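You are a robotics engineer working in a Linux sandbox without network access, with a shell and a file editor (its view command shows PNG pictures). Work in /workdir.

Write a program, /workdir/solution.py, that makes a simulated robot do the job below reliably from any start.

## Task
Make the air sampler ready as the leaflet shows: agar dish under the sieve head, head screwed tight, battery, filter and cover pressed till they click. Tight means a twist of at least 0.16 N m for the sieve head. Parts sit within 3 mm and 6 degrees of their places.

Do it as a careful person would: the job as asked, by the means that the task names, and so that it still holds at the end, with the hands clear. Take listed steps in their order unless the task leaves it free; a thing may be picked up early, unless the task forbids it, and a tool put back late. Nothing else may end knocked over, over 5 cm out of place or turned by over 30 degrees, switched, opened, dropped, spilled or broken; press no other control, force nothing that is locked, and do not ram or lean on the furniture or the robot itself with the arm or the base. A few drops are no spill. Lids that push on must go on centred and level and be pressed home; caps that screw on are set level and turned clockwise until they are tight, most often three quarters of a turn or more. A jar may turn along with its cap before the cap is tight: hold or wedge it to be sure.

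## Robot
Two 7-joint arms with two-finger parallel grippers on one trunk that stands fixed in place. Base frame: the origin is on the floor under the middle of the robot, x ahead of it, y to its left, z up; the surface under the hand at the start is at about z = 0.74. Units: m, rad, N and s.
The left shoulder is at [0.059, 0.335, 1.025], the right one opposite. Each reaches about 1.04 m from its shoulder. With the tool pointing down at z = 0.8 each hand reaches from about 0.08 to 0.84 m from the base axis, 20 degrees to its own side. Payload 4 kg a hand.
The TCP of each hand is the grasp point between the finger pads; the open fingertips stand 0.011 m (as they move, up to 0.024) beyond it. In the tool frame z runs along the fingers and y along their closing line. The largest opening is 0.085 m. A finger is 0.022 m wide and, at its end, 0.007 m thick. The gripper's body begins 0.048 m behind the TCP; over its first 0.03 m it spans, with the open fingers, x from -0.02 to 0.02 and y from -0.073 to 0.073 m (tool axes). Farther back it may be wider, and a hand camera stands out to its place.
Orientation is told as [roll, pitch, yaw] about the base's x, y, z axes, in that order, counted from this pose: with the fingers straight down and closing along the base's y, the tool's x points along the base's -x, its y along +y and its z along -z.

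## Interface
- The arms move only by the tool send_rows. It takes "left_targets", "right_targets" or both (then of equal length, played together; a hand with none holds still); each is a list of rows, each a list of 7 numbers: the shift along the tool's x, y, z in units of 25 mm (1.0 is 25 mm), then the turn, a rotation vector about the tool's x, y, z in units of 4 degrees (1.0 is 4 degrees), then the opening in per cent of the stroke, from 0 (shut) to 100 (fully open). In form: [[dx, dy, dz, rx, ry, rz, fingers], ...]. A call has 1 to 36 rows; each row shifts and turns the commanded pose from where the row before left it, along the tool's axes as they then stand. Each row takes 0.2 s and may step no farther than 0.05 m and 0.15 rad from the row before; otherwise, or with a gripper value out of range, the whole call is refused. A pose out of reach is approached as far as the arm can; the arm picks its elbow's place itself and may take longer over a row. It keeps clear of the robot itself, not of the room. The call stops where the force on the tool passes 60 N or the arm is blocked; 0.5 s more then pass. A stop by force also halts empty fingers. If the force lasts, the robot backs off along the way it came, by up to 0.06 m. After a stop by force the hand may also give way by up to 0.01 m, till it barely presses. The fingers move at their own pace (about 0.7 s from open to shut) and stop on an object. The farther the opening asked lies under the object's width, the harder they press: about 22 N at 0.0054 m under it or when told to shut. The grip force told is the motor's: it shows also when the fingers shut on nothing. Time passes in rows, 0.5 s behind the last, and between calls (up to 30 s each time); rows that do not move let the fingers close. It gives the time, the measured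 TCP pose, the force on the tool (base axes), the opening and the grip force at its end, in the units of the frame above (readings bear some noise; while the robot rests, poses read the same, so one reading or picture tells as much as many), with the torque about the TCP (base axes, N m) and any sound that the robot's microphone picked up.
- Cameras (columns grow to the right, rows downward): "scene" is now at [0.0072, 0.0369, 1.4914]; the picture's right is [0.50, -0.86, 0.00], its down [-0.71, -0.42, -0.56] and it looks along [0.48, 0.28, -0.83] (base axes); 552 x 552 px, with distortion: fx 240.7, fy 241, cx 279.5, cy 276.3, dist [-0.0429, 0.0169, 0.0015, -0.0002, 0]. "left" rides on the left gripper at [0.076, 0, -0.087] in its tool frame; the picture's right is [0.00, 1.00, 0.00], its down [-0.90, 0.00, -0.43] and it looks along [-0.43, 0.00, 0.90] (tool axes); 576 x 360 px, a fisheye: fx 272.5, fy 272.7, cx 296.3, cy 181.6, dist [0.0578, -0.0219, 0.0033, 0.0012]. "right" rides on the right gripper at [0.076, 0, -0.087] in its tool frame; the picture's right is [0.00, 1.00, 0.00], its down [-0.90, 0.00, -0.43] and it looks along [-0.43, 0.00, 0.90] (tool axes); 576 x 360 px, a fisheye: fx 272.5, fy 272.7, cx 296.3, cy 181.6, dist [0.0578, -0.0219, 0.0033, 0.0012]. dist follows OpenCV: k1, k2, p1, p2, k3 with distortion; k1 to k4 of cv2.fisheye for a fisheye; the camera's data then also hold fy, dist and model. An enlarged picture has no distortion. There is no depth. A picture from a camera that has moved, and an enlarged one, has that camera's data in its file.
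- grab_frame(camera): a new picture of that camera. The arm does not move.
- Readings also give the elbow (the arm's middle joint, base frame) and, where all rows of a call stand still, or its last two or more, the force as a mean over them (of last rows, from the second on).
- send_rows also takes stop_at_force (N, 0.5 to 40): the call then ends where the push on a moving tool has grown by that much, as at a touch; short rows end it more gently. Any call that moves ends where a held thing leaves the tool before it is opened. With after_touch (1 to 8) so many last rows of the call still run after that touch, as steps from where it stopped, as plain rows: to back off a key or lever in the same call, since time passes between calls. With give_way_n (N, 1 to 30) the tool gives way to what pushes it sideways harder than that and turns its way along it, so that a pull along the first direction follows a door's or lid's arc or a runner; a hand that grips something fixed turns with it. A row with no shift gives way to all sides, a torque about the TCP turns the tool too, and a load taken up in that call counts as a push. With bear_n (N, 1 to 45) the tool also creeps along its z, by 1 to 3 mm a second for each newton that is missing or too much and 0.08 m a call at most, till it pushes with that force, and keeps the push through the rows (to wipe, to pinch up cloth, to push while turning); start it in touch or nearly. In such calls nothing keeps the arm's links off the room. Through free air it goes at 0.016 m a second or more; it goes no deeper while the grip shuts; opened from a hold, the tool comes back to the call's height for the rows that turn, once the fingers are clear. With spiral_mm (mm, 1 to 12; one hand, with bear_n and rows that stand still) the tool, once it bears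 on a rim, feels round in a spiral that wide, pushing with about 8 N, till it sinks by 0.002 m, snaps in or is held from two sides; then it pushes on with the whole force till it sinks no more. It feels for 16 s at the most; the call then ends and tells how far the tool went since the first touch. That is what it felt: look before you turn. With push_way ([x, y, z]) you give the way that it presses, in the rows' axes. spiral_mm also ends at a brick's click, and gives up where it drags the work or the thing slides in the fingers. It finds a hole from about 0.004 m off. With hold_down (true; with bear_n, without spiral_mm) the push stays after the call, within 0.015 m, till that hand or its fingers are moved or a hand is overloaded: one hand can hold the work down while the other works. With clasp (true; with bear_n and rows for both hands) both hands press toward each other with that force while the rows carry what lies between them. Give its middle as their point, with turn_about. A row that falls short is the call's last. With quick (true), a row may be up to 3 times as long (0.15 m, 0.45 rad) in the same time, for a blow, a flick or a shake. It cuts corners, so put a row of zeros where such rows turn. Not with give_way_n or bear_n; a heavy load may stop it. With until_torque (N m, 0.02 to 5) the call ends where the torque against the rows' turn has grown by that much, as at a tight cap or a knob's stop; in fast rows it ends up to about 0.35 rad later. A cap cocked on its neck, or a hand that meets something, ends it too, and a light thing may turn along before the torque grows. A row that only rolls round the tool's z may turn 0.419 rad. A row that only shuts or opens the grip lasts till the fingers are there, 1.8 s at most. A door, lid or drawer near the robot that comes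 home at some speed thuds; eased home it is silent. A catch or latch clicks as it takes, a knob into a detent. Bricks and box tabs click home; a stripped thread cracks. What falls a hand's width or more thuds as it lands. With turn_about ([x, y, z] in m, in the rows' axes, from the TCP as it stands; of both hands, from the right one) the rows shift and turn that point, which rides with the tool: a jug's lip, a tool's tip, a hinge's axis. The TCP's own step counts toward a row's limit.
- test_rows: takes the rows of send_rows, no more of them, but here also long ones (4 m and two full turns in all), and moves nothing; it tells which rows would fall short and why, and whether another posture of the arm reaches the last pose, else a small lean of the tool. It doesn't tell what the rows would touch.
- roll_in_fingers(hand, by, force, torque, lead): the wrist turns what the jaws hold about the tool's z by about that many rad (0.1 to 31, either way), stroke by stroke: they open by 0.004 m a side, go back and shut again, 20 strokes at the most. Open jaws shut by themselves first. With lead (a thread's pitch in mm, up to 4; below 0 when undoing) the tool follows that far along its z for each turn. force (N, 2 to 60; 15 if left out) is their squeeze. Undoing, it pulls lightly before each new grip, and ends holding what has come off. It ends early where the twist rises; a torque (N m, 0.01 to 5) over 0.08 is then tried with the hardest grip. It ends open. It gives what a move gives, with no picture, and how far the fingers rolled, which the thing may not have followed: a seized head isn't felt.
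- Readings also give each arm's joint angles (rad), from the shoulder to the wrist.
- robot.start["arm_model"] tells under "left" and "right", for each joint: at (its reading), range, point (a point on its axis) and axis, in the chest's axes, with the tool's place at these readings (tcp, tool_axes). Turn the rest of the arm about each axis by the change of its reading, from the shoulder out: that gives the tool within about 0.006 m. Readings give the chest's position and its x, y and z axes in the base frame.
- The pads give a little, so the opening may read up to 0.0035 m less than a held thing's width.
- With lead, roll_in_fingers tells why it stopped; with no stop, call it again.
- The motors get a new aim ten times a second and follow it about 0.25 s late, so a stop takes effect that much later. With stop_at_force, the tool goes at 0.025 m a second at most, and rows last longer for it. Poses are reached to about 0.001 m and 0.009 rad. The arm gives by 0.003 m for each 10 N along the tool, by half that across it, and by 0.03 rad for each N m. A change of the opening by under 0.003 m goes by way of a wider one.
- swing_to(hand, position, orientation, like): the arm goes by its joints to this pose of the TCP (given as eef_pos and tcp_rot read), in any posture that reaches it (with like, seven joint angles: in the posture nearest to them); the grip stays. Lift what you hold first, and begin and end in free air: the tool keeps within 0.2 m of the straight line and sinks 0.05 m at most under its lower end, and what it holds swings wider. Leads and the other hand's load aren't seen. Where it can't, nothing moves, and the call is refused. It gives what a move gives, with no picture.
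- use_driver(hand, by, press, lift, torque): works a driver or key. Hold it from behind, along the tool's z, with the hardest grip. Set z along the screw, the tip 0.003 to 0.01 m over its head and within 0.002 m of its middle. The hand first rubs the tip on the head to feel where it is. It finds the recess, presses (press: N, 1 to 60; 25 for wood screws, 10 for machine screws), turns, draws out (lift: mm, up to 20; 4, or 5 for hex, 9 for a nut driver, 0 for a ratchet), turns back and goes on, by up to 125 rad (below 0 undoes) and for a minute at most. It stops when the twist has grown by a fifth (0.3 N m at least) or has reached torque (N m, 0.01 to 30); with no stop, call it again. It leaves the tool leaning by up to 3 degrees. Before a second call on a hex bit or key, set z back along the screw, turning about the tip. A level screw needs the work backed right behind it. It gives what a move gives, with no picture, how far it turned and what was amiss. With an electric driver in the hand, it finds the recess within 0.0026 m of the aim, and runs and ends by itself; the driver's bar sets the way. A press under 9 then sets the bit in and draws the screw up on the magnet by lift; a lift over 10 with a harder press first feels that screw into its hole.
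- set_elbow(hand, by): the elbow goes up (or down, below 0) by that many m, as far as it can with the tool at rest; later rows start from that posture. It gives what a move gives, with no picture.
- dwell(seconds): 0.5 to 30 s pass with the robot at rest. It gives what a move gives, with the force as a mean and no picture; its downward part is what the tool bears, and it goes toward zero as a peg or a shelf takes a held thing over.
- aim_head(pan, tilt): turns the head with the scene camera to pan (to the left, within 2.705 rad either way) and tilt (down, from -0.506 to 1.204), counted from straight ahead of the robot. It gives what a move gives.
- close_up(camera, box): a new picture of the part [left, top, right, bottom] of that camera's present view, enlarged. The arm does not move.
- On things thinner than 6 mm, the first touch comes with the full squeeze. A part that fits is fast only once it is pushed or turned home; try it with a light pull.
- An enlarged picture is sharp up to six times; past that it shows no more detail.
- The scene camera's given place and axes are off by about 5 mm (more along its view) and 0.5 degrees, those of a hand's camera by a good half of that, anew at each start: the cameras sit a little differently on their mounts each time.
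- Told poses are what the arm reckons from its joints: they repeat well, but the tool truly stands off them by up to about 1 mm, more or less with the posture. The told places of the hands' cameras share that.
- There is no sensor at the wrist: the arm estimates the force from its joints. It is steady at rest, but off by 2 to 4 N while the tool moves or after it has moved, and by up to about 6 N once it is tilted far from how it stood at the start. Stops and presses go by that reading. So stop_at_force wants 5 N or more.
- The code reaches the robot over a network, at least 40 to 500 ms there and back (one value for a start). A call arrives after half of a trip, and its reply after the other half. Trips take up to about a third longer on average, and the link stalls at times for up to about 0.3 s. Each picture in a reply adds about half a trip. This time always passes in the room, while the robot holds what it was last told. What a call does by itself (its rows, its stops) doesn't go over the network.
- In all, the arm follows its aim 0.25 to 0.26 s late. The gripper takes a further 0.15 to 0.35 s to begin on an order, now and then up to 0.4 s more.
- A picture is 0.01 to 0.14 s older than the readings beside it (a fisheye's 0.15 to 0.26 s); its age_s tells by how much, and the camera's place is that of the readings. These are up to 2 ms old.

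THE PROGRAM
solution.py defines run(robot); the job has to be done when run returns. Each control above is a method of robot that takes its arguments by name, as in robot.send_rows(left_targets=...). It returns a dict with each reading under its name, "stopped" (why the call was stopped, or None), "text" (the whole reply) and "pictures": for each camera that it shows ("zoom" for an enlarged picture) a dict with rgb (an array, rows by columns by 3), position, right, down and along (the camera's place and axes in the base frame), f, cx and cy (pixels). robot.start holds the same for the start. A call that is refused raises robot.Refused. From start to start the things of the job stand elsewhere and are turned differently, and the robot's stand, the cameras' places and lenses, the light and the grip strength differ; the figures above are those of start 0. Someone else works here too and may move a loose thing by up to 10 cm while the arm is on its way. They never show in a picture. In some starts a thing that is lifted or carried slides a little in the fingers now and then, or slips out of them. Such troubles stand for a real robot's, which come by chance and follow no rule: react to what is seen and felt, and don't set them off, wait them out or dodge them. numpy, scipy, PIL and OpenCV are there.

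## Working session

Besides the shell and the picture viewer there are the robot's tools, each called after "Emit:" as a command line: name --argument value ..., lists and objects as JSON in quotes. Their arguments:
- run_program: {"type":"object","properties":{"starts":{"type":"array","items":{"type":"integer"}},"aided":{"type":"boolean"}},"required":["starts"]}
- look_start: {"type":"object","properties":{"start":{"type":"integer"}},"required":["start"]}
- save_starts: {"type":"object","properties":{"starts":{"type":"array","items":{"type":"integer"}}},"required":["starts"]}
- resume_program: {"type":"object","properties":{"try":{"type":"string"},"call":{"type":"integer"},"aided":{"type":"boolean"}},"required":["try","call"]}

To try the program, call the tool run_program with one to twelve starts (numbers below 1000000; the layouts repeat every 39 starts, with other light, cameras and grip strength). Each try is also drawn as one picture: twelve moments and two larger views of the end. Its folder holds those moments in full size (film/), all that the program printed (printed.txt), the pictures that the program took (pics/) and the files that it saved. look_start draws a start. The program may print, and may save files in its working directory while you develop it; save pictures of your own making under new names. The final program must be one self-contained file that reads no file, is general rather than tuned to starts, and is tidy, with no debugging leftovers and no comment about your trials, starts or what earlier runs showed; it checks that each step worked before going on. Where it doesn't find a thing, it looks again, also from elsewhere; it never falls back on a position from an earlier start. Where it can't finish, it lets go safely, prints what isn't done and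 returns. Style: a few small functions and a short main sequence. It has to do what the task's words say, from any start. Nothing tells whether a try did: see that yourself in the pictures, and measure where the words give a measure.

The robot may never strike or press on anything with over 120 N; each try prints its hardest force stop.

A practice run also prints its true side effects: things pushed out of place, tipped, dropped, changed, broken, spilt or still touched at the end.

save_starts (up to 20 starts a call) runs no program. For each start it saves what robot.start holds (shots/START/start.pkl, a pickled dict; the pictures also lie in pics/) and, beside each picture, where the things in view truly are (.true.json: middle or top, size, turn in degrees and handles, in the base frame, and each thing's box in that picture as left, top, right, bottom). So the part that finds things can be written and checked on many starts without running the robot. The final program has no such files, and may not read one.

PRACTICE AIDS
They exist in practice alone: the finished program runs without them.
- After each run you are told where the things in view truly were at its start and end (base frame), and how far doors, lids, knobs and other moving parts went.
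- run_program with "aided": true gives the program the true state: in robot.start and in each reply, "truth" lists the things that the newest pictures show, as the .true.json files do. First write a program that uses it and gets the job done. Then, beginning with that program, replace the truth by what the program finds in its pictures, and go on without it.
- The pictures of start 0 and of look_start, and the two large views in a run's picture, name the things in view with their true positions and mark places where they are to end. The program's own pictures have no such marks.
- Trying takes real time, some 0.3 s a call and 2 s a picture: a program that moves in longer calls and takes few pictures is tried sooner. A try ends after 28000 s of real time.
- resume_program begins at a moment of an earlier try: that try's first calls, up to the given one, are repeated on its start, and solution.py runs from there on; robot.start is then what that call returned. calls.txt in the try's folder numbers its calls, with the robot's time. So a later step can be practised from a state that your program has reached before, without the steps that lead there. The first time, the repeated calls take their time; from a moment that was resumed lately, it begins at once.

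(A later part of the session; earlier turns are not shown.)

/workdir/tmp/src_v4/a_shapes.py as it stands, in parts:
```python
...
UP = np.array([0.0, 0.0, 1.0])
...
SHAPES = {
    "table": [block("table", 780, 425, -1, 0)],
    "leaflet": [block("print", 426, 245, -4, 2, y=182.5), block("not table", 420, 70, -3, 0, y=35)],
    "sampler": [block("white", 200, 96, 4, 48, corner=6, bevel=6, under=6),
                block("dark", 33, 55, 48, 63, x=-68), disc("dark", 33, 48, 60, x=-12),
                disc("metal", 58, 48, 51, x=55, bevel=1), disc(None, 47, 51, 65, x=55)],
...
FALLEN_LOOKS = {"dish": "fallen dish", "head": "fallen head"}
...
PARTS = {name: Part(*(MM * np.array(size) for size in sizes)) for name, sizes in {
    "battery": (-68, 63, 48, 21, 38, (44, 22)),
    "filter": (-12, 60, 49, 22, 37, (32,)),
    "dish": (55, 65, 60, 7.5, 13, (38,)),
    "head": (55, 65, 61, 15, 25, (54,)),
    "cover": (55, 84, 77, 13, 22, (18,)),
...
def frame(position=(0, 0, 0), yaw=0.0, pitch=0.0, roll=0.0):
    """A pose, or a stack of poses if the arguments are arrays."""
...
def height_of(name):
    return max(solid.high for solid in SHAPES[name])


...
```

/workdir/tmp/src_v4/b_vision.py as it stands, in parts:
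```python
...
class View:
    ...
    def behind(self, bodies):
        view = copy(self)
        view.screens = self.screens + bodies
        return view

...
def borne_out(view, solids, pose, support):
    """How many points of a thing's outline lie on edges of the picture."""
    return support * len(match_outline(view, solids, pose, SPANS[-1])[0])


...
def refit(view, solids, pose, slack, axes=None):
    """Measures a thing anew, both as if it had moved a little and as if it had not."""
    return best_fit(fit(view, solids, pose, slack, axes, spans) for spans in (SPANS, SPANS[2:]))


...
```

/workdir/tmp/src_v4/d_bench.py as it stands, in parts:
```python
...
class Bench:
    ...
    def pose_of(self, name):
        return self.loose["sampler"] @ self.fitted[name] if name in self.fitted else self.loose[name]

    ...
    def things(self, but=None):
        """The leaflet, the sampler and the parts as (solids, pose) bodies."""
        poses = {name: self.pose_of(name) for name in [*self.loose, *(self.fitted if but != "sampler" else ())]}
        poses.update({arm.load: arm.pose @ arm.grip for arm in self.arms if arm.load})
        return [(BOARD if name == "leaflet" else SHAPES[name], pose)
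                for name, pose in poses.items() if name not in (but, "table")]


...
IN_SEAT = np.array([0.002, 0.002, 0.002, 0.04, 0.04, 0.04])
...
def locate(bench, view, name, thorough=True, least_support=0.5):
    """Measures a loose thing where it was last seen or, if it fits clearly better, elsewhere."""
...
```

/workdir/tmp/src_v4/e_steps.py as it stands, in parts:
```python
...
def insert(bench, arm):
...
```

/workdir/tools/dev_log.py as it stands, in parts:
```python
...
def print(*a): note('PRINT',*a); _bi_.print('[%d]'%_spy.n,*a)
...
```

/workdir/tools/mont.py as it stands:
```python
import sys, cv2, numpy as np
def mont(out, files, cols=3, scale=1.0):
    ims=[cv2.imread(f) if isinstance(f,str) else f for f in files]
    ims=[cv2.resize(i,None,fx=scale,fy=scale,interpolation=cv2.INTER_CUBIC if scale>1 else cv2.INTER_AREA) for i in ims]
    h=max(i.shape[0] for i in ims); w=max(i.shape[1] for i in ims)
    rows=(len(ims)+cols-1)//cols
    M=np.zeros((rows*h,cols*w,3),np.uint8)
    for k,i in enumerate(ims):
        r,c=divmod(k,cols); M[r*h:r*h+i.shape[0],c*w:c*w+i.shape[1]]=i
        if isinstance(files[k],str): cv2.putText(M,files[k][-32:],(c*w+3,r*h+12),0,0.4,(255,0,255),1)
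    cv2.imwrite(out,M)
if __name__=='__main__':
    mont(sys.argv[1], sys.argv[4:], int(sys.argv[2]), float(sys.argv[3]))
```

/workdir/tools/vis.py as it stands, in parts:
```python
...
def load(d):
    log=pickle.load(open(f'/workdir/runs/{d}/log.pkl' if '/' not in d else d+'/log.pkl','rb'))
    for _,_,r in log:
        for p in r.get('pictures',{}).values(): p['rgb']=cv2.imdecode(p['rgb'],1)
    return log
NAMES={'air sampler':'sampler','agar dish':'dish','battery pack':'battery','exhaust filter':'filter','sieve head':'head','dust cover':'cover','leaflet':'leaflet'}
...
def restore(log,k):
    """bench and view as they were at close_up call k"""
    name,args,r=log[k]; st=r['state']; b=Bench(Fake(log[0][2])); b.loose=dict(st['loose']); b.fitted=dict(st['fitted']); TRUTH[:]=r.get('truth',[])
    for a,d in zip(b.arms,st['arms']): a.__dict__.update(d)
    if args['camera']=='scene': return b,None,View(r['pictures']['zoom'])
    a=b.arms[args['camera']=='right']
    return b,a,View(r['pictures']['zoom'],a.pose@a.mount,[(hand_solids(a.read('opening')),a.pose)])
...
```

Emit:
run_program --starts '[3924,3925,3926,3927,3928,3929,3930,3931,3932,3933,3934,3935]'

```text
start 3924: the program ran to its end; ended at 344 s after 163 calls; force stops 0; side effects: none; picture: runs/049_start3924/film.png
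truly, at the start (base frame, m): air sampler middle [0.576, 0.204, 0.772], turned 122.0 degrees; agar dish middle [0.36, -0.024, 0.747], turned -11.0 degrees; battery pack middle [0.69, 0.274, 0.765], turned 149.0 degrees; exhaust filter middle [0.729, 0.207, 0.764], turned 20.0 degrees; sieve head middle [0.498, 0.04, 0.756], turned -116.0 degrees; dust cover middle [0.434, 0.107, 0.753], turned 22.0 degrees; leaflet middle [0.724, -0.003, 0.887], turned -135.0 degrees
truly, at the end (base frame, m): air sampler middle [0.576, 0.204, 0.772], turned 122.0 degrees; agar dish middle [0.548, 0.251, 0.807], turned -8.0 degrees; battery pack middle [0.612, 0.146, 0.814], turned 122.0 degrees; exhaust filter middle [0.583, 0.194, 0.814], turned 21.0 degrees; sieve head middle [0.547, 0.251, 0.808], turned -116.0 degrees; dust cover middle [0.547, 0.251, 0.831], turned 24.0 degrees
The air sampler is ready.

start 3925: the program ran to its end; ended at 366 s after 165 calls; force stops 0; side effects: none; picture: runs/049_start3925/film.png
truly, at the start (base frame, m): air sampler middle [0.684, -0.086, 0.772], turned -129.0 degrees; agar dish middle [0.59, -0.376, 0.747], turned 164.0 degrees; battery pack middle [0.565, -0.01, 0.765], turned 56.0 degrees; exhaust filter middle [0.626, 0.051, 0.764], turned -140.0 degrees; sieve head middle [0.505, -0.138, 0.756], turned -62.0 degrees; dust cover middle [0.423, -0.236, 0.753], turned -174.0 degrees; leaflet middle [0.806, -0.183, 0.887], turned -133.0 degrees
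truly, at the end (base frame, m): air sampler middle [0.684, -0.086, 0.772], turned -129.0 degrees; agar dish middle [0.649, -0.128, 0.807], turned 165.0 degrees; battery pack middle [0.726, -0.033, 0.813], turned 52.0 degrees; exhaust filter middle [0.691, -0.076, 0.814], turned -138.0 degrees; sieve head middle [0.649, -0.129, 0.808], turned -62.0 degrees; dust cover middle [0.649, -0.129, 0.831], turned -175.0 degrees
The air sampler is ready.

start 3926: the program ran to its end; ended at 372 s after 186 calls; force stops 0; side effects: none; picture: runs/049_start3926/film.png
truly, at the start (base frame, m): air sampler middle [0.626, 0.048, 0.772], turned -117.0 degrees; agar dish middle [0.424, -0.033, 0.747], turned -54.0 degrees; battery pack middle [0.497, 0.112, 0.765], turned 103.0 degrees; exhaust filter middle [0.73, 0.348, 0.764], turned -91.0 degrees; sieve head middle [0.515, -0.108, 0.756], turned 41.0 degrees; dust cover middle [0.342, -0.112, 0.753], turned -129.0 degrees; leaflet middle [0.724, -0.073, 0.887], turned -135.0 degrees
truly, at the end (base frame, m): air sampler middle [0.625, 0.048, 0.772], turned -117.0 degrees; agar dish middle [0.6, -0.002, 0.807], turned -51.0 degrees; battery pack middle [0.656, 0.109, 0.814], turned 64.0 degrees; exhaust filter middle [0.631, 0.059, 0.814], turned -97.0 degrees; sieve head middle [0.601, -0.001, 0.808], turned 43.0 degrees; dust cover middle [0.601, -0.001, 0.831], turned -127.0 degrees
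truly, parts that move: sample box right back ear turns from 90 (shut) to 0 (open) degrees: 0 at the start, 0 to 0 on the way, 0 at the end; sample box right lid wing turns from 90 (shut) to 0 (open) degrees: 0 at the start, 0 to 0 on the way, 0 at the end; sample box right side turns from 90 (shut) to 0 (open) degrees: 0 at the start, 0 to 0 on the way, 0 at the end
The air sampler is ready.

start 3927: the program ran to its end; ended at 402 s after 169 calls; force stops 0; side effects: none; picture: runs/049_start3927/film.png
truly, at the start (base frame, m): air sampler middle [0.578, 0.039, 0.772], turned -145.0 degrees; agar dish middle [0.344, -0.163, 0.747], turned 113.0 degrees; battery pack middle [0.747, 0.304, 0.765], turned 151.0 degrees; exhaust filter middle [0.759, 0.105, 0.764], turned 124.0 degrees; sieve head middle [0.402, 0.107, 0.756], turned -24.0 degrees; dust cover middle [0.389, -0.048, 0.753], turned -175.0 degrees; leaflet middle [0.731, -0.069, 0.887], turned -135.0 degrees
truly, at the end (base frame, m): air sampler middle [0.578, 0.039, 0.772], turned -145.0 degrees; agar dish middle [0.533, 0.007, 0.807], turned 107.0 degrees; battery pack middle [0.633, 0.078, 0.814], turned -144.0 degrees; exhaust filter middle [0.587, 0.046, 0.814], turned 120.0 degrees; sieve head middle [0.533, 0.007, 0.808], turned -19.0 degrees; dust cover middle [0.533, 0.007, 0.831], turned -180.0 degrees
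truly, parts that move: sample box right back ear turns from 90 (shut) to 0 (open) degrees: 0 at the start, 0 to 0 on the way, 0 at the end; sample box right lid wing turns from 90 (shut) to 0 (open) degrees: 0 at the start, 0 to 0 on the way, 0 at the end; sample box right side turns from 90 (shut) to 0 (open) degrees: 0 at the start, 0 to 0 on the way, 0 at the end
The air sampler is ready.

start 3928: the program ran to its end; ended at 429 s after 185 calls; force stops 0; side effects: none; picture: runs/049_start3928/film.png
truly, at the start (base frame, m): air sampler middle [0.669, -0.044, 0.772], turned -129.0 degrees; agar dish middle [0.432, -0.251, 0.747], turned -38.0 degrees; battery pack middle [0.62, 0.049, 0.765], turned -124.0 degrees; exhaust filter middle [0.8, 0.117, 0.764], turned -106.0 degrees; sieve head middle [0.451, -0.089, 0.756], turned 141.0 degrees; dust cover middle [0.539, -0.155, 0.753], turned -1.0 degrees; leaflet middle [0.813, -0.104, 0.887], turned -136.0 degrees
truly, at the end (base frame, m): air sampler middle [0.669, -0.044, 0.772], turned -129.0 degrees; agar dish middle [0.634, -0.087, 0.807], turned -21.0 degrees; battery pack middle [0.711, 0.009, 0.815], turned -129.0 degrees; exhaust filter middle [0.676, -0.035, 0.814], turned -84.0 degrees; sieve head middle [0.634, -0.087, 0.808], turned 141.0 degrees; dust cover middle [0.634, -0.087, 0.831], turned -1.0 degrees
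Trouble: the right fingers did not close on the part
The air sampler is ready.

start 3929: the program ran to its end; ended at 357 s after 162 calls; force stops 0; side effects: none; picture: runs/049_start3929/film.png
truly, at the start (base frame, m): air sampler middle [0.667, 0.1, 0.772], turned -115.0 degrees; agar dish middle [0.467, -0.055, 0.747], turned 130.0 degrees; battery pack middle [0.541, -0.008, 0.765], turned -107.0 degrees; exhaust filter middle [0.733, 0.268, 0.764], turned -59.0 degrees; sieve head middle [0.604, 0.224, 0.756], turned 137.0 degrees; dust cover middle [0.496, -0.185, 0.753], turned 99.0 degrees; leaflet middle [0.759, -0.038, 0.887], turned -135.0 degrees
truly, at the end (base frame, m): air sampler middle [0.667, 0.1, 0.772], turned -115.0 degrees; agar dish middle [0.467, -0.055, 0.747], turned 130.0 degrees; battery pack middle [0.696, 0.161, 0.813], turned -115.0 degrees; exhaust filter middle [0.675, 0.111, 0.824], turned -120.0 degrees; sieve head middle [0.604, 0.224, 0.756], turned 137.0 degrees; dust cover middle [0.496, -0.185, 0.753], turned 99.0 degrees
Trouble: the filter is no longer where it was
Trouble: the filter is no longer where it was
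Trouble: the filter did not click
Trouble: the filter did not click
Trouble: the filter did not click
Trouble: the filter did not click
Trouble: the filter did not click
Trouble: the filter did not click
Not fitted and secured: filter, dish, head, cover

start 3930: the program ran to its end; ended at 464 s after 175 calls; force stops 0; side effects: none; picture: runs/049_start3930/film.png
truly, at the start (base frame, m): air sampler middle [0.529, 0.075, 0.772], turned -120.0 degrees; agar dish middle [0.461, -0.123, 0.747], turned 18.0 degrees; battery pack middle [0.742, 0.209, 0.765], turned -59.0 degrees; exhaust filter middle [0.727, 0.107, 0.764], turned -58.0 degrees; sieve head middle [0.429, -0.046, 0.756], turned 131.0 degrees; dust cover middle [0.283, -0.101, 0.753], turned 42.0 degrees; leaflet middle [0.717, -0.063, 0.887], turned -136.0 degrees
truly, at the end (base frame, m): air sampler middle [0.529, 0.075, 0.772], turned -120.0 degrees; agar dish middle [0.502, 0.028, 0.807], turned 16.0 degrees; battery pack middle [0.563, 0.134, 0.813], turned -121.0 degrees; exhaust filter middle [0.535, 0.086, 0.814], turned -39.0 degrees; sieve head middle [0.502, 0.028, 0.808], turned 131.0 degrees; dust cover middle [0.502, 0.028, 0.831], turned 40.0 degrees
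The air sampler is ready.

start 3931: the program ran to its end; ended at 374 s after 163 calls; force stops 0; side effects: none; picture: runs/049_start3931/film.png
truly, at the start (base frame, m): air sampler middle [0.35, 0.478, 0.772], turned 23.0 degrees; agar dish middle [0.276, 0.15, 0.747], turned -157.0 degrees; battery pack middle [0.38, 0.345, 0.765], turned -64.0 degrees; exhaust filter middle [0.252, 0.626, 0.764], turned 89.0 degrees; sieve head middle [0.39, 0.227, 0.756], turned 146.0 degrees; dust cover middle [0.496, 0.085, 0.753], turned -56.0 degrees; leaflet middle [0.536, 0.457, 0.887], turned -90.0 degrees
truly, at the end (base frame, m): air sampler middle [0.35, 0.478, 0.772], turned 23.0 degrees; agar dish middle [0.4, 0.5, 0.807], turned 159.0 degrees; battery pack middle [0.287, 0.451, 0.814], turned 23.0 degrees; exhaust filter middle [0.339, 0.473, 0.814], turned 93.0 degrees; sieve head middle [0.4, 0.5, 0.808], turned 165.0 degrees; dust cover middle [0.4, 0.5, 0.831], turned -54.0 degrees; tin middle [0.128, 0.93, 0.748], turned -90.0 degrees
The air sampler is ready.

start 3932: the program ran to its end; ended at 339 s after 165 calls; force stops 0; side effects: none; picture: runs/049_start3932/film.png
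truly, at the start (base frame, m): air sampler middle [0.333, 0.385, 0.772], turned 11.0 degrees; agar dish middle [0.339, 0.494, 0.747], turned -94.0 degrees; battery pack middle [0.423, 0.618, 0.765], turned -74.0 degrees; exhaust filter middle [0.41, 0.52, 0.764], turned -85.0 degrees; sieve head middle [0.308, 0.23, 0.756], turned 170.0 degrees; dust cover middle [0.533, 0.156, 0.753], turned -27.0 degrees; leaflet middle [0.548, 0.489, 0.887], turned -88.0 degrees
truly, at the end (base frame, m): air sampler middle [0.333, 0.386, 0.772], turned 11.0 degrees; agar dish middle [0.388, 0.396, 0.807], turned -93.0 degrees; battery pack middle [0.266, 0.373, 0.814], turned -170.0 degrees; exhaust filter middle [0.321, 0.383, 0.814], turned -83.0 degrees; sieve head middle [0.387, 0.396, 0.808], turned 173.0 degrees; dust cover middle [0.387, 0.396, 0.831], turned -18.0 degrees; tin middle [0.128, 0.93, 0.748], turned -90.0 degrees
The air sampler is ready.

start 3933: the program ran to its end; ended at 360 s after 164 calls; force stops 0; side effects: none; picture: runs/049_start3933/film.png
truly, at the start (base frame, m): air sampler middle [0.649, 0.221, 0.772], turned 111.0 degrees; agar dish middle [0.43, -0.096, 0.747], turned 34.0 degrees; battery pack middle [0.799, 0.274, 0.765], turned 73.0 degrees; exhaust filter middle [0.533, 0.141, 0.764], turned -88.0 degrees; sieve head middle [0.478, -0.175, 0.756], turned 55.0 degrees; dust cover middle [0.484, -0.031, 0.753], turned 149.0 degrees; leaflet middle [0.704, -0.006, 0.887], turned -137.0 degrees
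truly, at the end (base frame, m): air sampler middle [0.649, 0.221, 0.772], turned 111.0 degrees; agar dish middle [0.63, 0.273, 0.807], turned 35.0 degrees; battery pack middle [0.673, 0.158, 0.814], turned 110.0 degrees; exhaust filter middle [0.653, 0.21, 0.814], turned -107.0 degrees; sieve head middle [0.63, 0.273, 0.808], turned 55.0 degrees; dust cover middle [0.63, 0.273, 0.831], turned 150.0 degrees
The air sampler is ready.

start 3934: the program ran to its end; ended at 400 s after 169 calls; force stops 0; side effects: none; picture: runs/049_start3934/film.png
truly, at the start (base frame, m): air sampler middle [0.552, -0.02, 0.772], turned -127.0 degrees; agar dish middle [0.402, 0.033, 0.747], turned 72.0 degrees; battery pack middle [0.691, 0.225, 0.765], turned 135.0 degrees; exhaust filter middle [0.593, 0.141, 0.764], turned 58.0 degrees; sieve head middle [0.44, -0.158, 0.756], turned 78.0 degrees; dust cover middle [0.322, -0.112, 0.753], turned -154.0 degrees; leaflet middle [0.758, -0.033, 0.887], turned -136.0 degrees
truly, at the end (base frame, m): air sampler middle [0.552, -0.02, 0.772], turned -127.0 degrees; agar dish middle [0.519, -0.065, 0.807], turned 76.0 degrees; battery pack middle [0.593, 0.034, 0.815], turned 52.0 degrees; exhaust filter middle [0.559, -0.01, 0.814], turned 62.0 degrees; sieve head middle [0.519, -0.064, 0.808], turned 91.0 degrees; dust cover middle [0.519, -0.064, 0.831], turned -153.0 degrees
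The air sampler is ready.

start 3935: the program ran to its end; ended at 353 s after 173 calls; force stops 0; side effects: none; picture: runs/049_start3935/film.png
truly, at the start (base frame, m): air sampler middle [0.382, 0.369, 0.772], turned -116.0 degrees; agar dish middle [0.242, 0.393, 0.747], turned 174.0 degrees; battery pack middle [0.366, 0.666, 0.765], turned 42.0 degrees; exhaust filter middle [0.334, 0.586, 0.764], turned 14.0 degrees; sieve head middle [0.37, 0.169, 0.756], turned -48.0 degrees; dust cover middle [0.328, 0.047, 0.753], turned -45.0 degrees; leaflet middle [0.559, 0.35, 0.887], turned -90.0 degrees
truly, at the end (base frame, m): air sampler middle [0.382, 0.369, 0.772], turned -116.0 degrees; agar dish middle [0.357, 0.319, 0.807], turned 178.0 degrees; battery pack middle [0.412, 0.43, 0.814], turned 63.0 degrees; exhaust filter middle [0.387, 0.379, 0.814], turned 19.0 degrees; sieve head middle [0.358, 0.319, 0.808], turned -49.0 degrees; dust cover middle [0.358, 0.319, 0.831], turned -48.0 degrees; tin middle [0.128, 0.88, 0.748], turned -90.0 degrees; logger middle [0.058, 0.955, 0.748], turned -6.0 degrees
truly, parts that move: sample box right lid wing turns from 90 (shut) to 0 (open) degrees: 0 at the start, 0 to 0 on the way, 0 at the end; sample box right back ear turns from 90 (shut) to 0 (open) degrees: 0 at the start, 0 to 0 on the way, 0 at the end; sample box right side turns from 90 (shut) to 0 (open) degrees: 0 at the start, 0 to 0 on the way, 0 at the end
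Trouble: the cover is no longer where it was
The air sampler is ready.
```

```bash
cd /workdir && ls runs/049_start3929/pics | grep zoom.png | tr '\n' ' '; sed -n 30,110p runs/049_start3929/calls.txt | awk '{printf "%s:%s:%s ",$1,$2,$4}'; cat tools/t_trouble.py
```

```text
005_zoom.png 008_zoom.png 012_zoom.png 014_zoom.png 016_zoom.png 018_zoom.png 025_zoom.png 028_zoom.png 030_zoom.png 037_zoom.png 038_zoom.png 042_zoom.png 048_zoom.png 051_zoom.png 053_zoom.png 061_zoom.png 063_zoom.png 066_zoom.png 073_zoom.png 076_zoom.png 082_zoom.png 093_zoom.png 096_zoom.png 102_zoom.png 103_zoom.png 106_zoom.png 112_zoom.png 120_zoom.png 126_zoom.png 132_zoom.png 138_zoom.png 144_zoom.png 150_zoom.png 157_zoom.png 162_zoom.png 169_zoom.png 174_zoom.png 181_zoom.png 186_zoom.png 30:74.0:close_up 31:75.2:send_rows 32:78.1:send_rows 33:78.3:close_up 34:82.1:send_rows 35:84.7:send_rows 36:86.9:send_rows 37:88.2:send_rows 38:88.3:close_up 39:94.8:send_rows 40:94.9:close_up 41:99.3:send_rows 42:99.5:close_up 43:102.3:dwell 44:103.5:send_rows 45:104.8:send_rows 46:106.0:dwell 47:108.3:send_rows 48:108.5:close_up 49:113.0:send_rows 50:113.2:close_up 51:119.5:send_rows 52:119.7:close_up 53:124.1:dwell 54:125.4:send_rows 55:126.9:send_rows 56:128.1:dwell 57:130.0:send_rows 58:130.2:close_up 59:134.0:send_rows 60:134.1:close_up 61:140.0:send_rows 62:142.0:send_rows 63:143.8:send_rows 64:148.2:send_rows 65:148.3:close_up 66:152.9:send_rows 67:156.2:send_rows 68:157.8:send_rows 69:159.7:send_rows 70:167.4:send_rows 71:169.6:send_rows 72:170.9:swing_to 73:173.7:send_rows 74:173.9:close_up 75:178.6:send_rows 76:178.8:close_up 77:182.1:send_rows 78:183.6:send_rows 79:185.5:send_rows 80:191.8:send_rows 81:191.9:close_up 82:192.9:close_up 83:194.0:send_rows 84:196.9:send_rows 85:197.1:close_up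 86:201.0:send_rows 87:203.1:send_rows 88:205.1:send_rows 89:206.6:send_rows 90:206.7:close_up 91:218.3:send_rows 92:226.3:send_rows 93:227.6:send_rows 94:233.7:swing_to 95:236.9:send_rows 96:237.1:close_up 97:240.4:send_rows 98:243.5:send_rows 99:244.6:send_rows 100:246.5:send_rows 101:246.7:close_up 102:252.0:dwell 103:252.9:send_rows 104:253.7:send_rows 105:254.9:dwell 106:256.0:send_rows 107:256.2:close_up 108:259.3:send_rows 109:262.2:send_rows 110:263.3:send_rows import sys,glob; sys.path.insert(0,'/workdir/tools')
from mont import *
ims=[]; before,after=int(sys.argv[1]),int(sys.argv[2])
for d in sys.argv[3:]:
    d='/workdir/runs/'+d
    calls=[l.split() for l in open(d+'/calls.txt') if l[0].isdigit()]
    ns=sorted({sum(c[3]=='close_up' for c in calls[:k]) for k,c in enumerate(calls) if c[3]=='dwell'})[:-1]
    Z=sorted(glob.glob(d+'/pics/*_zoom.png'))
    print(d,ns,open(d+'/printed.txt').read())
    for n in ns:
        row=Z[n-before:n+after]
        for z in row:
            im=cv2.resize(cv2.imread(z),(280,280),interpolation=cv2.INTER_AREA); cv2.putText(im,d[-3:]+' '+z[-12:-9],(3,15),0,.6,(255,0,255),2); ims.append(im)
        ims+=[ims[-1]*0]*(before+after-len(row))
mont('/workdir/tmp/a.png',ims,before+after)
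```

```bash
cd /workdir && python3 - <<'E'
import sys; sys.path.insert(0,'tools')
from mont import *
ims=[]
for n in '051 053 061 063 066 073 076 082 093 096 102 103 106 112 120 126'.split():
    im=cv2.resize(cv2.imread(f'runs/049_start3929/pics/{n}_zoom.png'),(340,340),interpolation=cv2.INTER_AREA); cv2.putText(im,n,(3,15),0,.6,(255,0,255),2); ims.append(im)
mont('tmp/a.png',ims,4)
E
```

```text
(no output)
```

View /workdir/tmp/a.png

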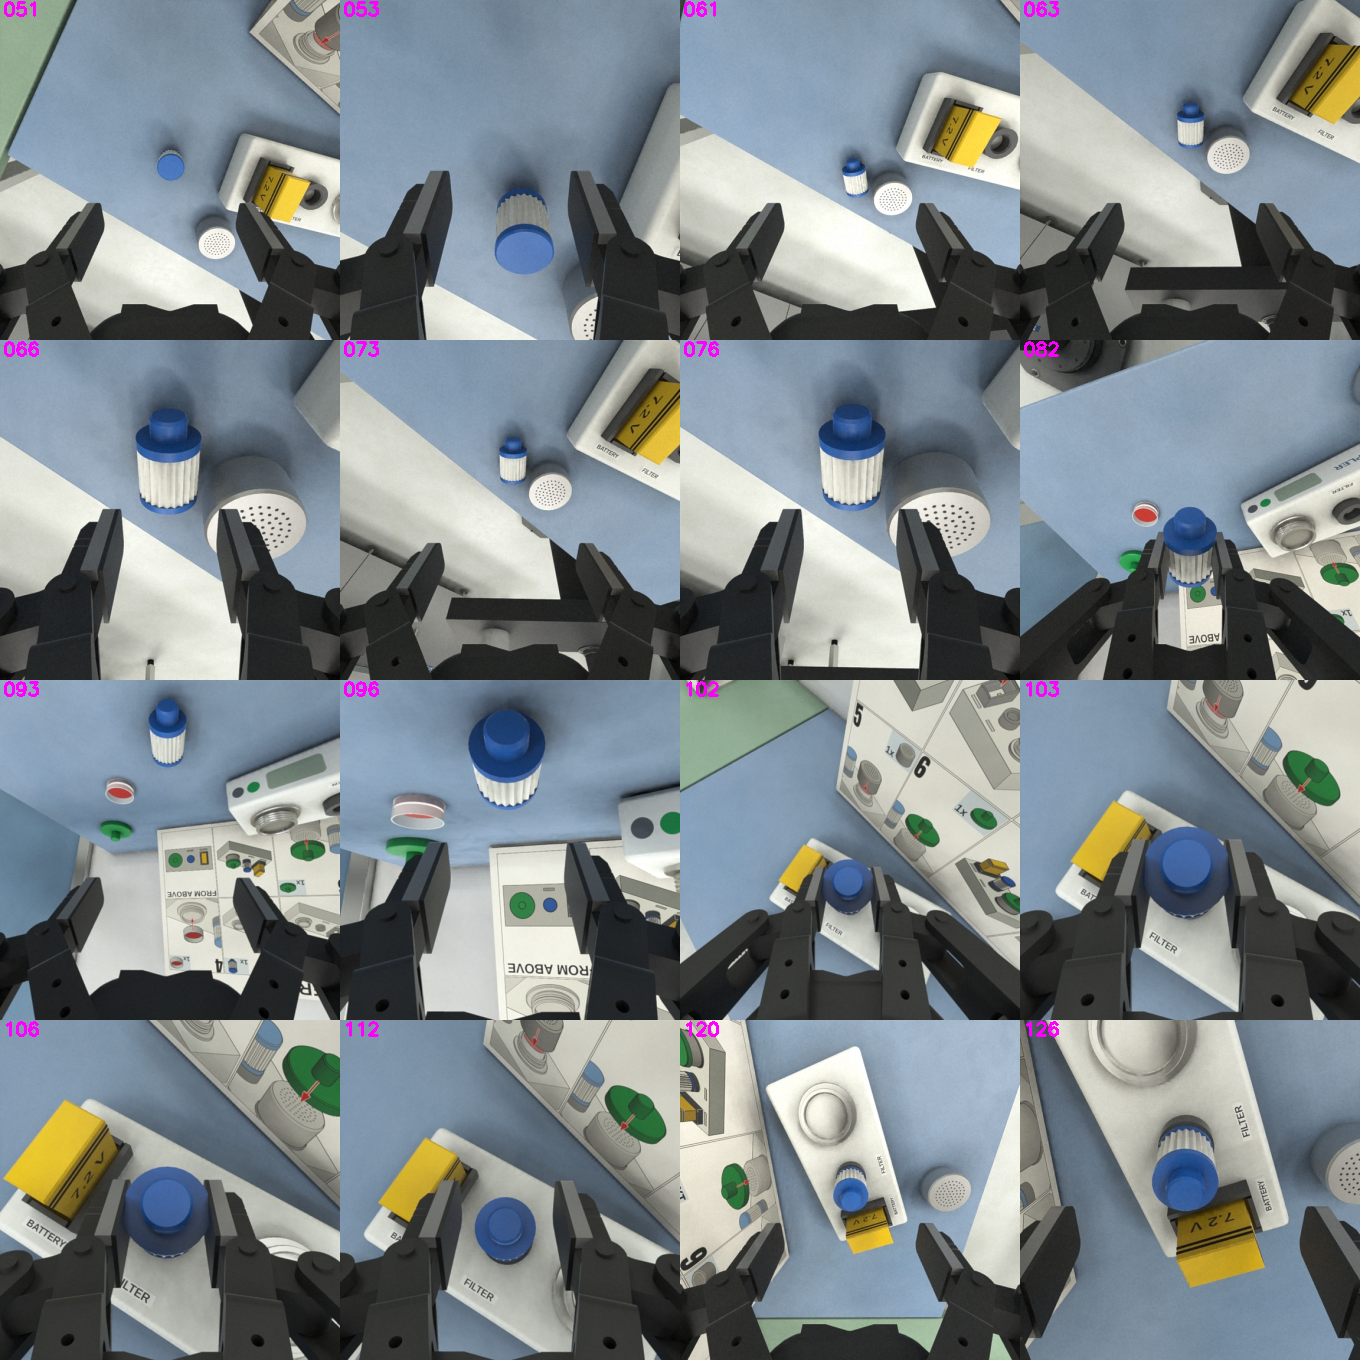

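```bash
cd /workdir && cat tools/t_replay.py; cat > tools/t_flip2.py <<'E'
import sys,time; sys.path.insert(0,'/workdir/tools')
import os,warnings; os.environ['OMP_NUM_THREADS']='1'; os.environ['OPENBLAS_NUM_THREADS']='1'; warnings.simplefilter('ignore')
import vis; from vis import *
from multiprocessing import Pool
cv2.setNumThreads(1); vis.note=lambda *a:None
MID={'filter':.060,'battery':.0507,'dish':.015}
def job(d):
    log=load(d); out=[]
    for k,(n,a,r) in enumerate(log):
        if n!='close_up' or 'state' not in r or 'leaflet' not in r['state']['loose'] or a['camera']=='scene': continue
        T={NAMES.get(t['name']):t for t in r.get('truth',[])}; st=r['state']
        if any(q['load'] for q in st['arms']) or 'sampler' not in st['loose']: continue
        for name in MID:
            t=T.get(name)
            seated=list(st['fitted'])[-1:]==[name] and a['box'][2]-a['box'][0]==250 and name!='dish' and (k+len(log))%3==0
            fallen=t and name not in st['fitted'] and (t['tilt']>30 or (name!='dish' and list(PARTS)[len(st['fitted'])]==name and (k+len(log))%5==0))
            if not (seated or fallen): continue
            b,arm,v=restore(log,k); w=v.behind(b.things(name))
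            if seated: p=b.pose_of(name)
            elif locate(b,v,name): p=b.loose[name]
            else: continue
            S=SHAPES[FALLEN_LOOKS.get(name,name)]; row=[]
            for g in (p,p@frame(MID[name]*UP,roll=np.pi)):
                q,su=refit(w,S,g,IN_SEAT); row+=[su,su*borne_out(w,S,q,su),np.linalg.norm(q[:3,3]+height_of(name)/2*q[:3,2]-t['centre'])*1e3 if t else -1]
            out.append((d[14:],k,name,'seated' if seated else 'fallen' if t['tilt']>30 else 'standing',[a['box'][2]-a['box'][0],t['tilt'] if t else -1,np.degrees(np.arccos(p[2,2].clip(-1,1)))]+row))
    return out
if __name__=='__main__':
    D=[os.path.dirname(f) for f in sorted(glob.glob('/workdir/runs/*/log.pkl')) if f[14:17]>='019']
    R=sum(Pool(2).map(job,D,1),[]); pickle.dump(R,open('/workdir/tmp/flip2.pkl','wb'))
    for name in MID:
        for kind in ('seated','standing','fallen'):
            B=np.array([r[4] for r in R if r[2:4]==(name,kind) and r[4][3]>.45])
            if len(B): print(name,kind,len(B),np.percentile(B[:,7]/B[:,4],[0,10,50,90,100]))
    for r in R:
        if r[4][3]>.45 and r[4][7]>r[4][4]*.97: print(r[:4],np.round(r[4],2))
E
time timeout 560 python3 tools/t_flip2.py
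```

```text
import sys; sys.path.insert(0,'/workdir/tools')
import vis; from vis import *
L=pickle.load(open('/workdir/tools/layouts.pkl','rb'))
vis.miss=lambda *a:''
def pic(d,f):
    p=json.load(open(f'/workdir/runs/{d}/pics/{f}_zoom.json')); p['rgb']=cv2.imread(f'/workdir/runs/{d}/pics/{f}_zoom.png')[...,::-1].copy(); return p
if __name__=='__main__':
    d=sys.argv[1]; s=int(d.split('start')[1])%39; name=sys.argv[2]
    b=Bench(Fake(pickle.load(open(f'/workdir/shots/{s}/start.pkl','rb')))); b.loose={k:v.copy() for k,v in L[s].items()}
    for f in sys.argv[3:]:
        v=View(pic(d,f)); print('==',f); r=find_anew(b,v.behind(b.things(name)),name,True); note('best',*r)
filter seated 39 [0.65 0.74 0.84 1.   1.29]
filter standing 50 [0.41 0.78 0.86 0.97 1.06]
filter fallen 150 [0.23 0.58 0.71 1.06 1.73]
battery seated 33 [0.47 0.49 0.55 0.57 0.58]
battery standing 63 [0.44 0.45 0.6  0.86 1.16]
battery fallen 182 [0.   0.39 0.47 0.68 1.67]
dish fallen 50 [0.34 0.61 0.98 1.39 1.65]
('021_start16', 46, 'filter', 'standing') [250.     0.     0.04   0.78 137.33   1.19   0.68 138.32  11.32]
('021_start18', 48, 'filter', 'fallen') [360.    90.    89.99   0.82  74.6    9.02   0.85  91.84   1.58]
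('021_start40', 74, 'filter', 'fallen') [360.    90.    90.01   0.86  76.88   0.93   0.89  87.31  10.22]
('021_start40', 94, 'filter', 'fallen') [360.    90.    90.01   0.85  75.44   0.59   0.85  80.33  10.48]
('021_start40', 114, 'filter', 'fallen') [360.    90.    90.     0.88  79.62   0.75   0.88  85.54  11.07]
('021_start40', 154, 'filter', 'fallen') [360.    90.    90.01   0.87  77.36   0.93   0.88  83.56   9.98]
('021_start40', 174, 'filter', 'fallen') [360.    90.    90.     0.85  75.44   0.5    0.89  87.31  10.99]
('021_start40', 194, 'filter', 'fallen') [360.    90.    90.01   0.86  77.62   0.85   0.89  87.31  10.11]
('021_start40', 214, 'filter', 'fallen') [360.    90.    90.01   0.86  78.61   0.66   0.86  82.05  10.86]
('021_start40', 234, 'filter', 'fallen') [360.    90.    90.01   0.85  75.91   1.52   0.86  80.08   9.8 ]
('021_start40', 254, 'filter', 'fallen') [360.    90.    90.01   0.86  76.16   0.68   0.89  86.52  11.06]
('021_start40', 274, 'filter', 'fallen') [360.    90.    90.01   0.88  79.84   0.56   0.89  87.31  10.87]
('021_start40', 294, 'filter', 'fallen') [360.    90.    90.01   0.88  81.24   1.12   0.89  87.31  10.94]
('021_start40', 314, 'filter', 'fallen') [360.    90.    90.01   0.88  81.45   1.74   0.87  81.81   9.88]
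('021_start40', 334, 'filter', 'fallen') [360.    90.    90.01   0.87  78.12   0.79   0.87  82.04  10.4 ]
('021_start40', 354, 'filter', 'fallen') [360.    90.    90.01   0.88  79.62   0.82   0.88  84.55  10.7 ]
('021_start40', 374, 'filter', 'fallen') [360.    90.    90.     0.88  79.62   0.76   0.86  82.05  10.  ]
('021_start40', 394, 'filter', 'fallen') [360.    90.    90.01   0.86  76.16   1.2    0.86  81.06  10.1 ]
('021_start40', 414, 'filter', 'fallen') [360.    90.    90.01   0.86  76.9    0.66   0.87  81.81  10.64]
('024_start39', 43, 'filter', 'fallen') [250.    64.     0.02   0.63  97.2   37.61   0.54  95.9   40.22]
('024_start49', 19, 'battery', 'standing') [360.     0.     0.01   0.9  107.28   2.93   0.99 111.01   3.14]
('024_start50', 19, 'battery', 'standing') [360.     0.     0.     0.95 105.4    0.18   0.98 105.04   1.39]
('024_start52', 72, 'filter', 'standing') [250.     0.     0.39   0.81 146.57   1.37   0.71 150.31   8.81]
('025_start48', 19, 'battery', 'standing') [360.     0.     0.01   0.79  82.56   1.02   0.77  84.26   1.57]
('026_start81', 65, 'filter', 'seated') [250.     0.     0.08   0.86 131.76   1.17   0.74 132.63   8.87]
('026_start92', 54, 'filter', 'seated') [250.     0.     0.2    0.82 118.49   0.86   0.68 126.7    9.7 ]
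('027_start121', 77, 'filter', 'fallen') [360.    90.    89.96   0.78  64.04   1.22   0.77  63.43  10.01]
('032_start0', 50, 'battery', 'fallen') [250.    90.    90.01   1.    14.     4.18   1.    14.     4.18]
('032_start9', 67, 'filter', 'fallen') [360.    90.    90.01   0.86  73.72   0.66   0.84  76.68  11.03]
('032_start9', 67, 'battery', 'fallen') [360.    90.    90.     0.76  14.44   2.     0.72  16.53   1.92]
('032_start9', 79, 'filter', 'fallen') [360.    90.    90.02   0.85  72.25   0.95   0.84  70.56  11.46]
('033_start20', 62, 'filter', 'fallen') [360.    90.    90.     0.84  71.53   2.21   0.84  72.51   9.19]
('033_start20', 76, 'filter', 'fallen') [360.    90.    90.     0.82  53.48   9.65   0.94  71.31   1.03]
('033_start9', 45, 'battery', 'fallen') [360.    90.     0.08   0.95 108.3    4.68   0.97 105.08   3.85]
('033_start9', 46, 'battery', 'fallen') [360.    90.     0.12   0.93 104.53   4.63   0.97 105.08   3.86]
('033_start9', 74, 'filter', 'fallen') [360.    90.    90.     0.74  30.95  10.11   0.86  53.39   0.46]
('033_start9', 75, 'filter', 'fallen') [360.    90.    89.99   0.77  33.02  10.03   0.85  51.68   0.64]
('033_start9', 78, 'filter', 'fallen') [360.    90.    89.99   0.77  33.02  10.25   0.85  53.64   0.59]
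('034_start112', 40, 'filter', 'standing') [250.     0.     0.01   0.59  29.41   1.24   0.6   30.6   11.38]
('034_start34', 44, 'filter', 'standing') [250.     0.     0.04   0.85 170.47   1.39   0.73 165.69  11.39]
('036_start169', 37, 'filter', 'standing') [250.     0.     0.03   0.67  14.67   0.75   0.68  15.56  11.43]
('036_start188', 58, 'filter', 'seated') [250.     0.     0.06   0.6   35.52   1.73   0.63  38.36  10.81]
('042_start3918', 91, 'filter', 'seated') [250.     0.     0.19   0.69  48.83   6.21   0.65  48.53  10.69]
('043_start10', 71, 'dish', 'fallen') [360.    90.    90.     0.92  63.48   0.79   0.97  73.05   0.77]
('043_start10', 73, 'dish', 'fallen') [250.    90.    90.04   0.95 163.45   1.53   0.96 167.27   1.54]
('043_start10', 86, 'dish', 'fallen') [250.    90.    90.03   0.67  90.67   1.36   0.85 149.64   1.3 ]
('043_start18', 68, 'dish', 'fallen') [360.    90.    90.     0.68  32.01   0.24   0.7   33.39   0.2 ]
('043_start18', 70, 'dish', 'fallen') [360.    90.    90.01   0.68  50.68   0.44   0.78  68.53   0.46]
('043_start18', 72, 'filter', 'seated') [250.     0.     0.06   0.63  71.74   1.61   0.65  92.53  10.09]
('043_start18', 72, 'dish', 'fallen') [250.    90.    90.01   0.76 127.93   1.4    0.78 131.96   1.18]
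('043_start19', 21, 'battery', 'standing') [360.     0.     0.01   0.87  80.83   0.95   0.96  92.16   1.65]
('043_start19', 99, 'dish', 'fallen') [360.    90.    90.     0.82  32.65   1.34   0.8   32.     1.31]
('043_start19', 106, 'dish', 'fallen') [250.    90.    90.04   0.75 125.25   0.31   0.88 174.03   1.68]
('043_start23', 91, 'dish', 'fallen') [250.    90.    90.04   0.69  89.89   0.65   0.74 101.29   0.64]
('043_start23', 102, 'dish', 'fallen') [360.    90.    90.03   0.91  97.85   2.22   0.92  98.85   2.16]
('043_start23', 104, 'dish', 'fallen') [250.    90.    90.03   0.75 127.88   1.59   0.86 167.51   1.43]
('043_start28', 114, 'dish', 'fallen') [360.    90.    89.66   0.83  74.03   2.59   0.94  95.45   2.25]
('043_start28', 116, 'dish', 'fallen') [250.    90.    89.67   0.69 102.84   1.16   0.83 144.46   0.56]
('044_start10', 71, 'dish', 'fallen') [360.    90.    90.     0.87  56.33   0.79   0.97  73.05   0.8 ]
('044_start10', 73, 'dish', 'fallen') [250.    90.    90.03   0.91 149.26   1.23   0.97 168.2    1.36]
('044_start10', 86, 'dish', 'fallen') [250.    90.    90.02   0.76 120.02   0.82   0.86 154.28   0.81]
('044_start18', 69, 'dish', 'fallen') [360.   180.   180.     0.82  52.51   1.38   0.9   61.83   1.46]
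('044_start18', 71, 'dish', 'fallen') [360.   180.   180.     0.87  50.21   1.15   0.92  55.38   1.19]
('044_start18', 73, 'dish', 'fallen') [250.   180.   180.     0.82  30.42   4.48   0.92  43.31   4.29]
('044_start18', 90, 'dish', 'fallen') [250.    90.    90.03   0.79 134.42   1.45   0.93 187.04   1.4 ]
('044_start19', 21, 'battery', 'standing') [360.     0.     0.01   0.87  80.83   1.32   0.97  94.09   2.06]
('044_start23', 37, 'battery', 'fallen') [250.    90.    89.99   0.77 135.62   1.22   0.99 226.06   1.04]
('044_start23', 154, 'dish', 'fallen') [360.    72.     0.     0.53  14.79  12.03   0.62  21.02  12.36]
('044_start28', 98, 'dish', 'fallen') [360.    90.    90.01   0.94  95.34   1.49   0.97 102.08   1.45]
('044_start28', 100, 'dish', 'fallen') [250.    90.    90.02   0.78 128.42   1.74   0.92 178.52   1.71]
('044_start5', 72, 'dish', 'fallen') [360.    90.    90.01   0.91  61.65   1.15   0.97  72.05   1.08]
('044_start5', 74, 'dish', 'fallen') [250.    90.    90.05   0.97 169.2    1.35   0.96 167.27   1.28]
('044_start5', 91, 'dish', 'fallen') [250.    90.    90.01   0.78 127.47   0.73   0.87 159.7    0.65]
real	4m59.743s
user	9m37.235s
sys	0m3.414s
```

```bash
cd /workdir && python3 tools/t_replay.py 049_start3929 filter 061 063 066 073 076 093 096 | cut -c1-120
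```

```text
== 061
  sighting filter 0.734 0.848 <605.3 270.7 755.9 | -1.8 90.0 -0.8> 
  sighting filter 0.55 0.935 <664.6 269.6 755.9 | -1.5 90.0 179.6> 
  seat filter 0.32 <-0.2 0.2 -0.1 | 0.0 0.1 -0.1> 
best <605.3 270.7 755.9 | -1.8 90.0 -0.8> 0.848 84 1.29
== 063
  sighting filter 0.754 0.798 <665.1 268.7 755.9 | -2.1 90.0 -179.5> 
  sighting filter 0.706 0.798 <605.7 270.5 755.9 | -0.8 90.0 0.1> 
  seat filter 0.289 <0.3 0.1 0.3 | -0.0 0.2 -0.0> 
  sighting filter 0.884 0.902 <664.3 269.5 755.3 | -6.4 87.4 174.7> 
  propped 0.00632
  sighting filter 0.752 0.823 <605.5 270.5 753.0 | 1.5 86.8 2.5> 
  sighting filter 0.58 0.742 <669.8 269.2 768.1 | -22.7 81.2 159.1> 
  sighting filter 0.566 0.525 <657.7 269.0 738.9 | -179.2 41.9 3.0> 
best <664.3 269.5 755.3 | -6.4 87.4 174.7> 0.902 111 1.43
== 066
  sighting filter 0.851 0.672 <605.6 271.0 756.0 | -0.5 90.0 0.6> 
  sighting filter 0.838 0.672 <665.0 269.9 755.9 | 11.5 90.0 -167.4> 
  seat filter 0 <0.0 -0.0 0.0 | 0.0 0.0 0.0> 
  sighting filter 0.808 0.675 <664.8 270.4 751.1 | -175.8 81.1 4.1> 
  sighting filter 0.755 0.803 <606.1 271.0 755.4 | -38.7 87.3 -37.6> 
best <605.6 271.0 756.0 | -0.5 90.0 0.6> 0.672 178 1.18
== 073
  sighting filter 0.717 0.8 <605.6 270.4 755.9 | -1.9 90.0 -1.1> 
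  sighting filter 0.508 0.768 <665.0 269.5 755.9 | -1.2 90.0 179.6> 
  seat filter 0.294 <0.0 0.2 0.0 | -0.0 0.0 -0.1> 
best <605.6 270.4 755.9 | -1.9 90.0 -1.1> 0.8 92 1.23
== 076
  sighting filter 0.878 0.648 <605.6 270.8 756.0 | -1.7 90.0 -0.5> 
  sighting filter 0.85 0.692 <664.9 269.5 756.0 | -152.6 90.0 28.8> 
  seat filter 0 <0.0 -0.0 0.0 | 0.0 0.0 0.0> 
  sighting filter 0.801 0.728 <664.8 269.4 751.3 | -171.0 81.6 10.4> 
  sighting filter 0.764 0.81 <606.2 270.8 755.5 | 27.2 87.3 28.3> 
  sighting filter 0.633 0.811 <606.3 270.8 755.9 | -44.1 87.3 -43.0> 
best <664.9 269.5 756.0 | -152.6 90.0 28.8> 0.692 209 1.2
== 093
  seat filter 0.439 <-0.1 -0.0 -0.1 | -0.0 -0.0 0.0> 
best None 0 0 0
== 096
  seat filter 0 <0.0 -0.0 0.0 | 0.0 0.0 0.0> 
best None 0 0 0
```

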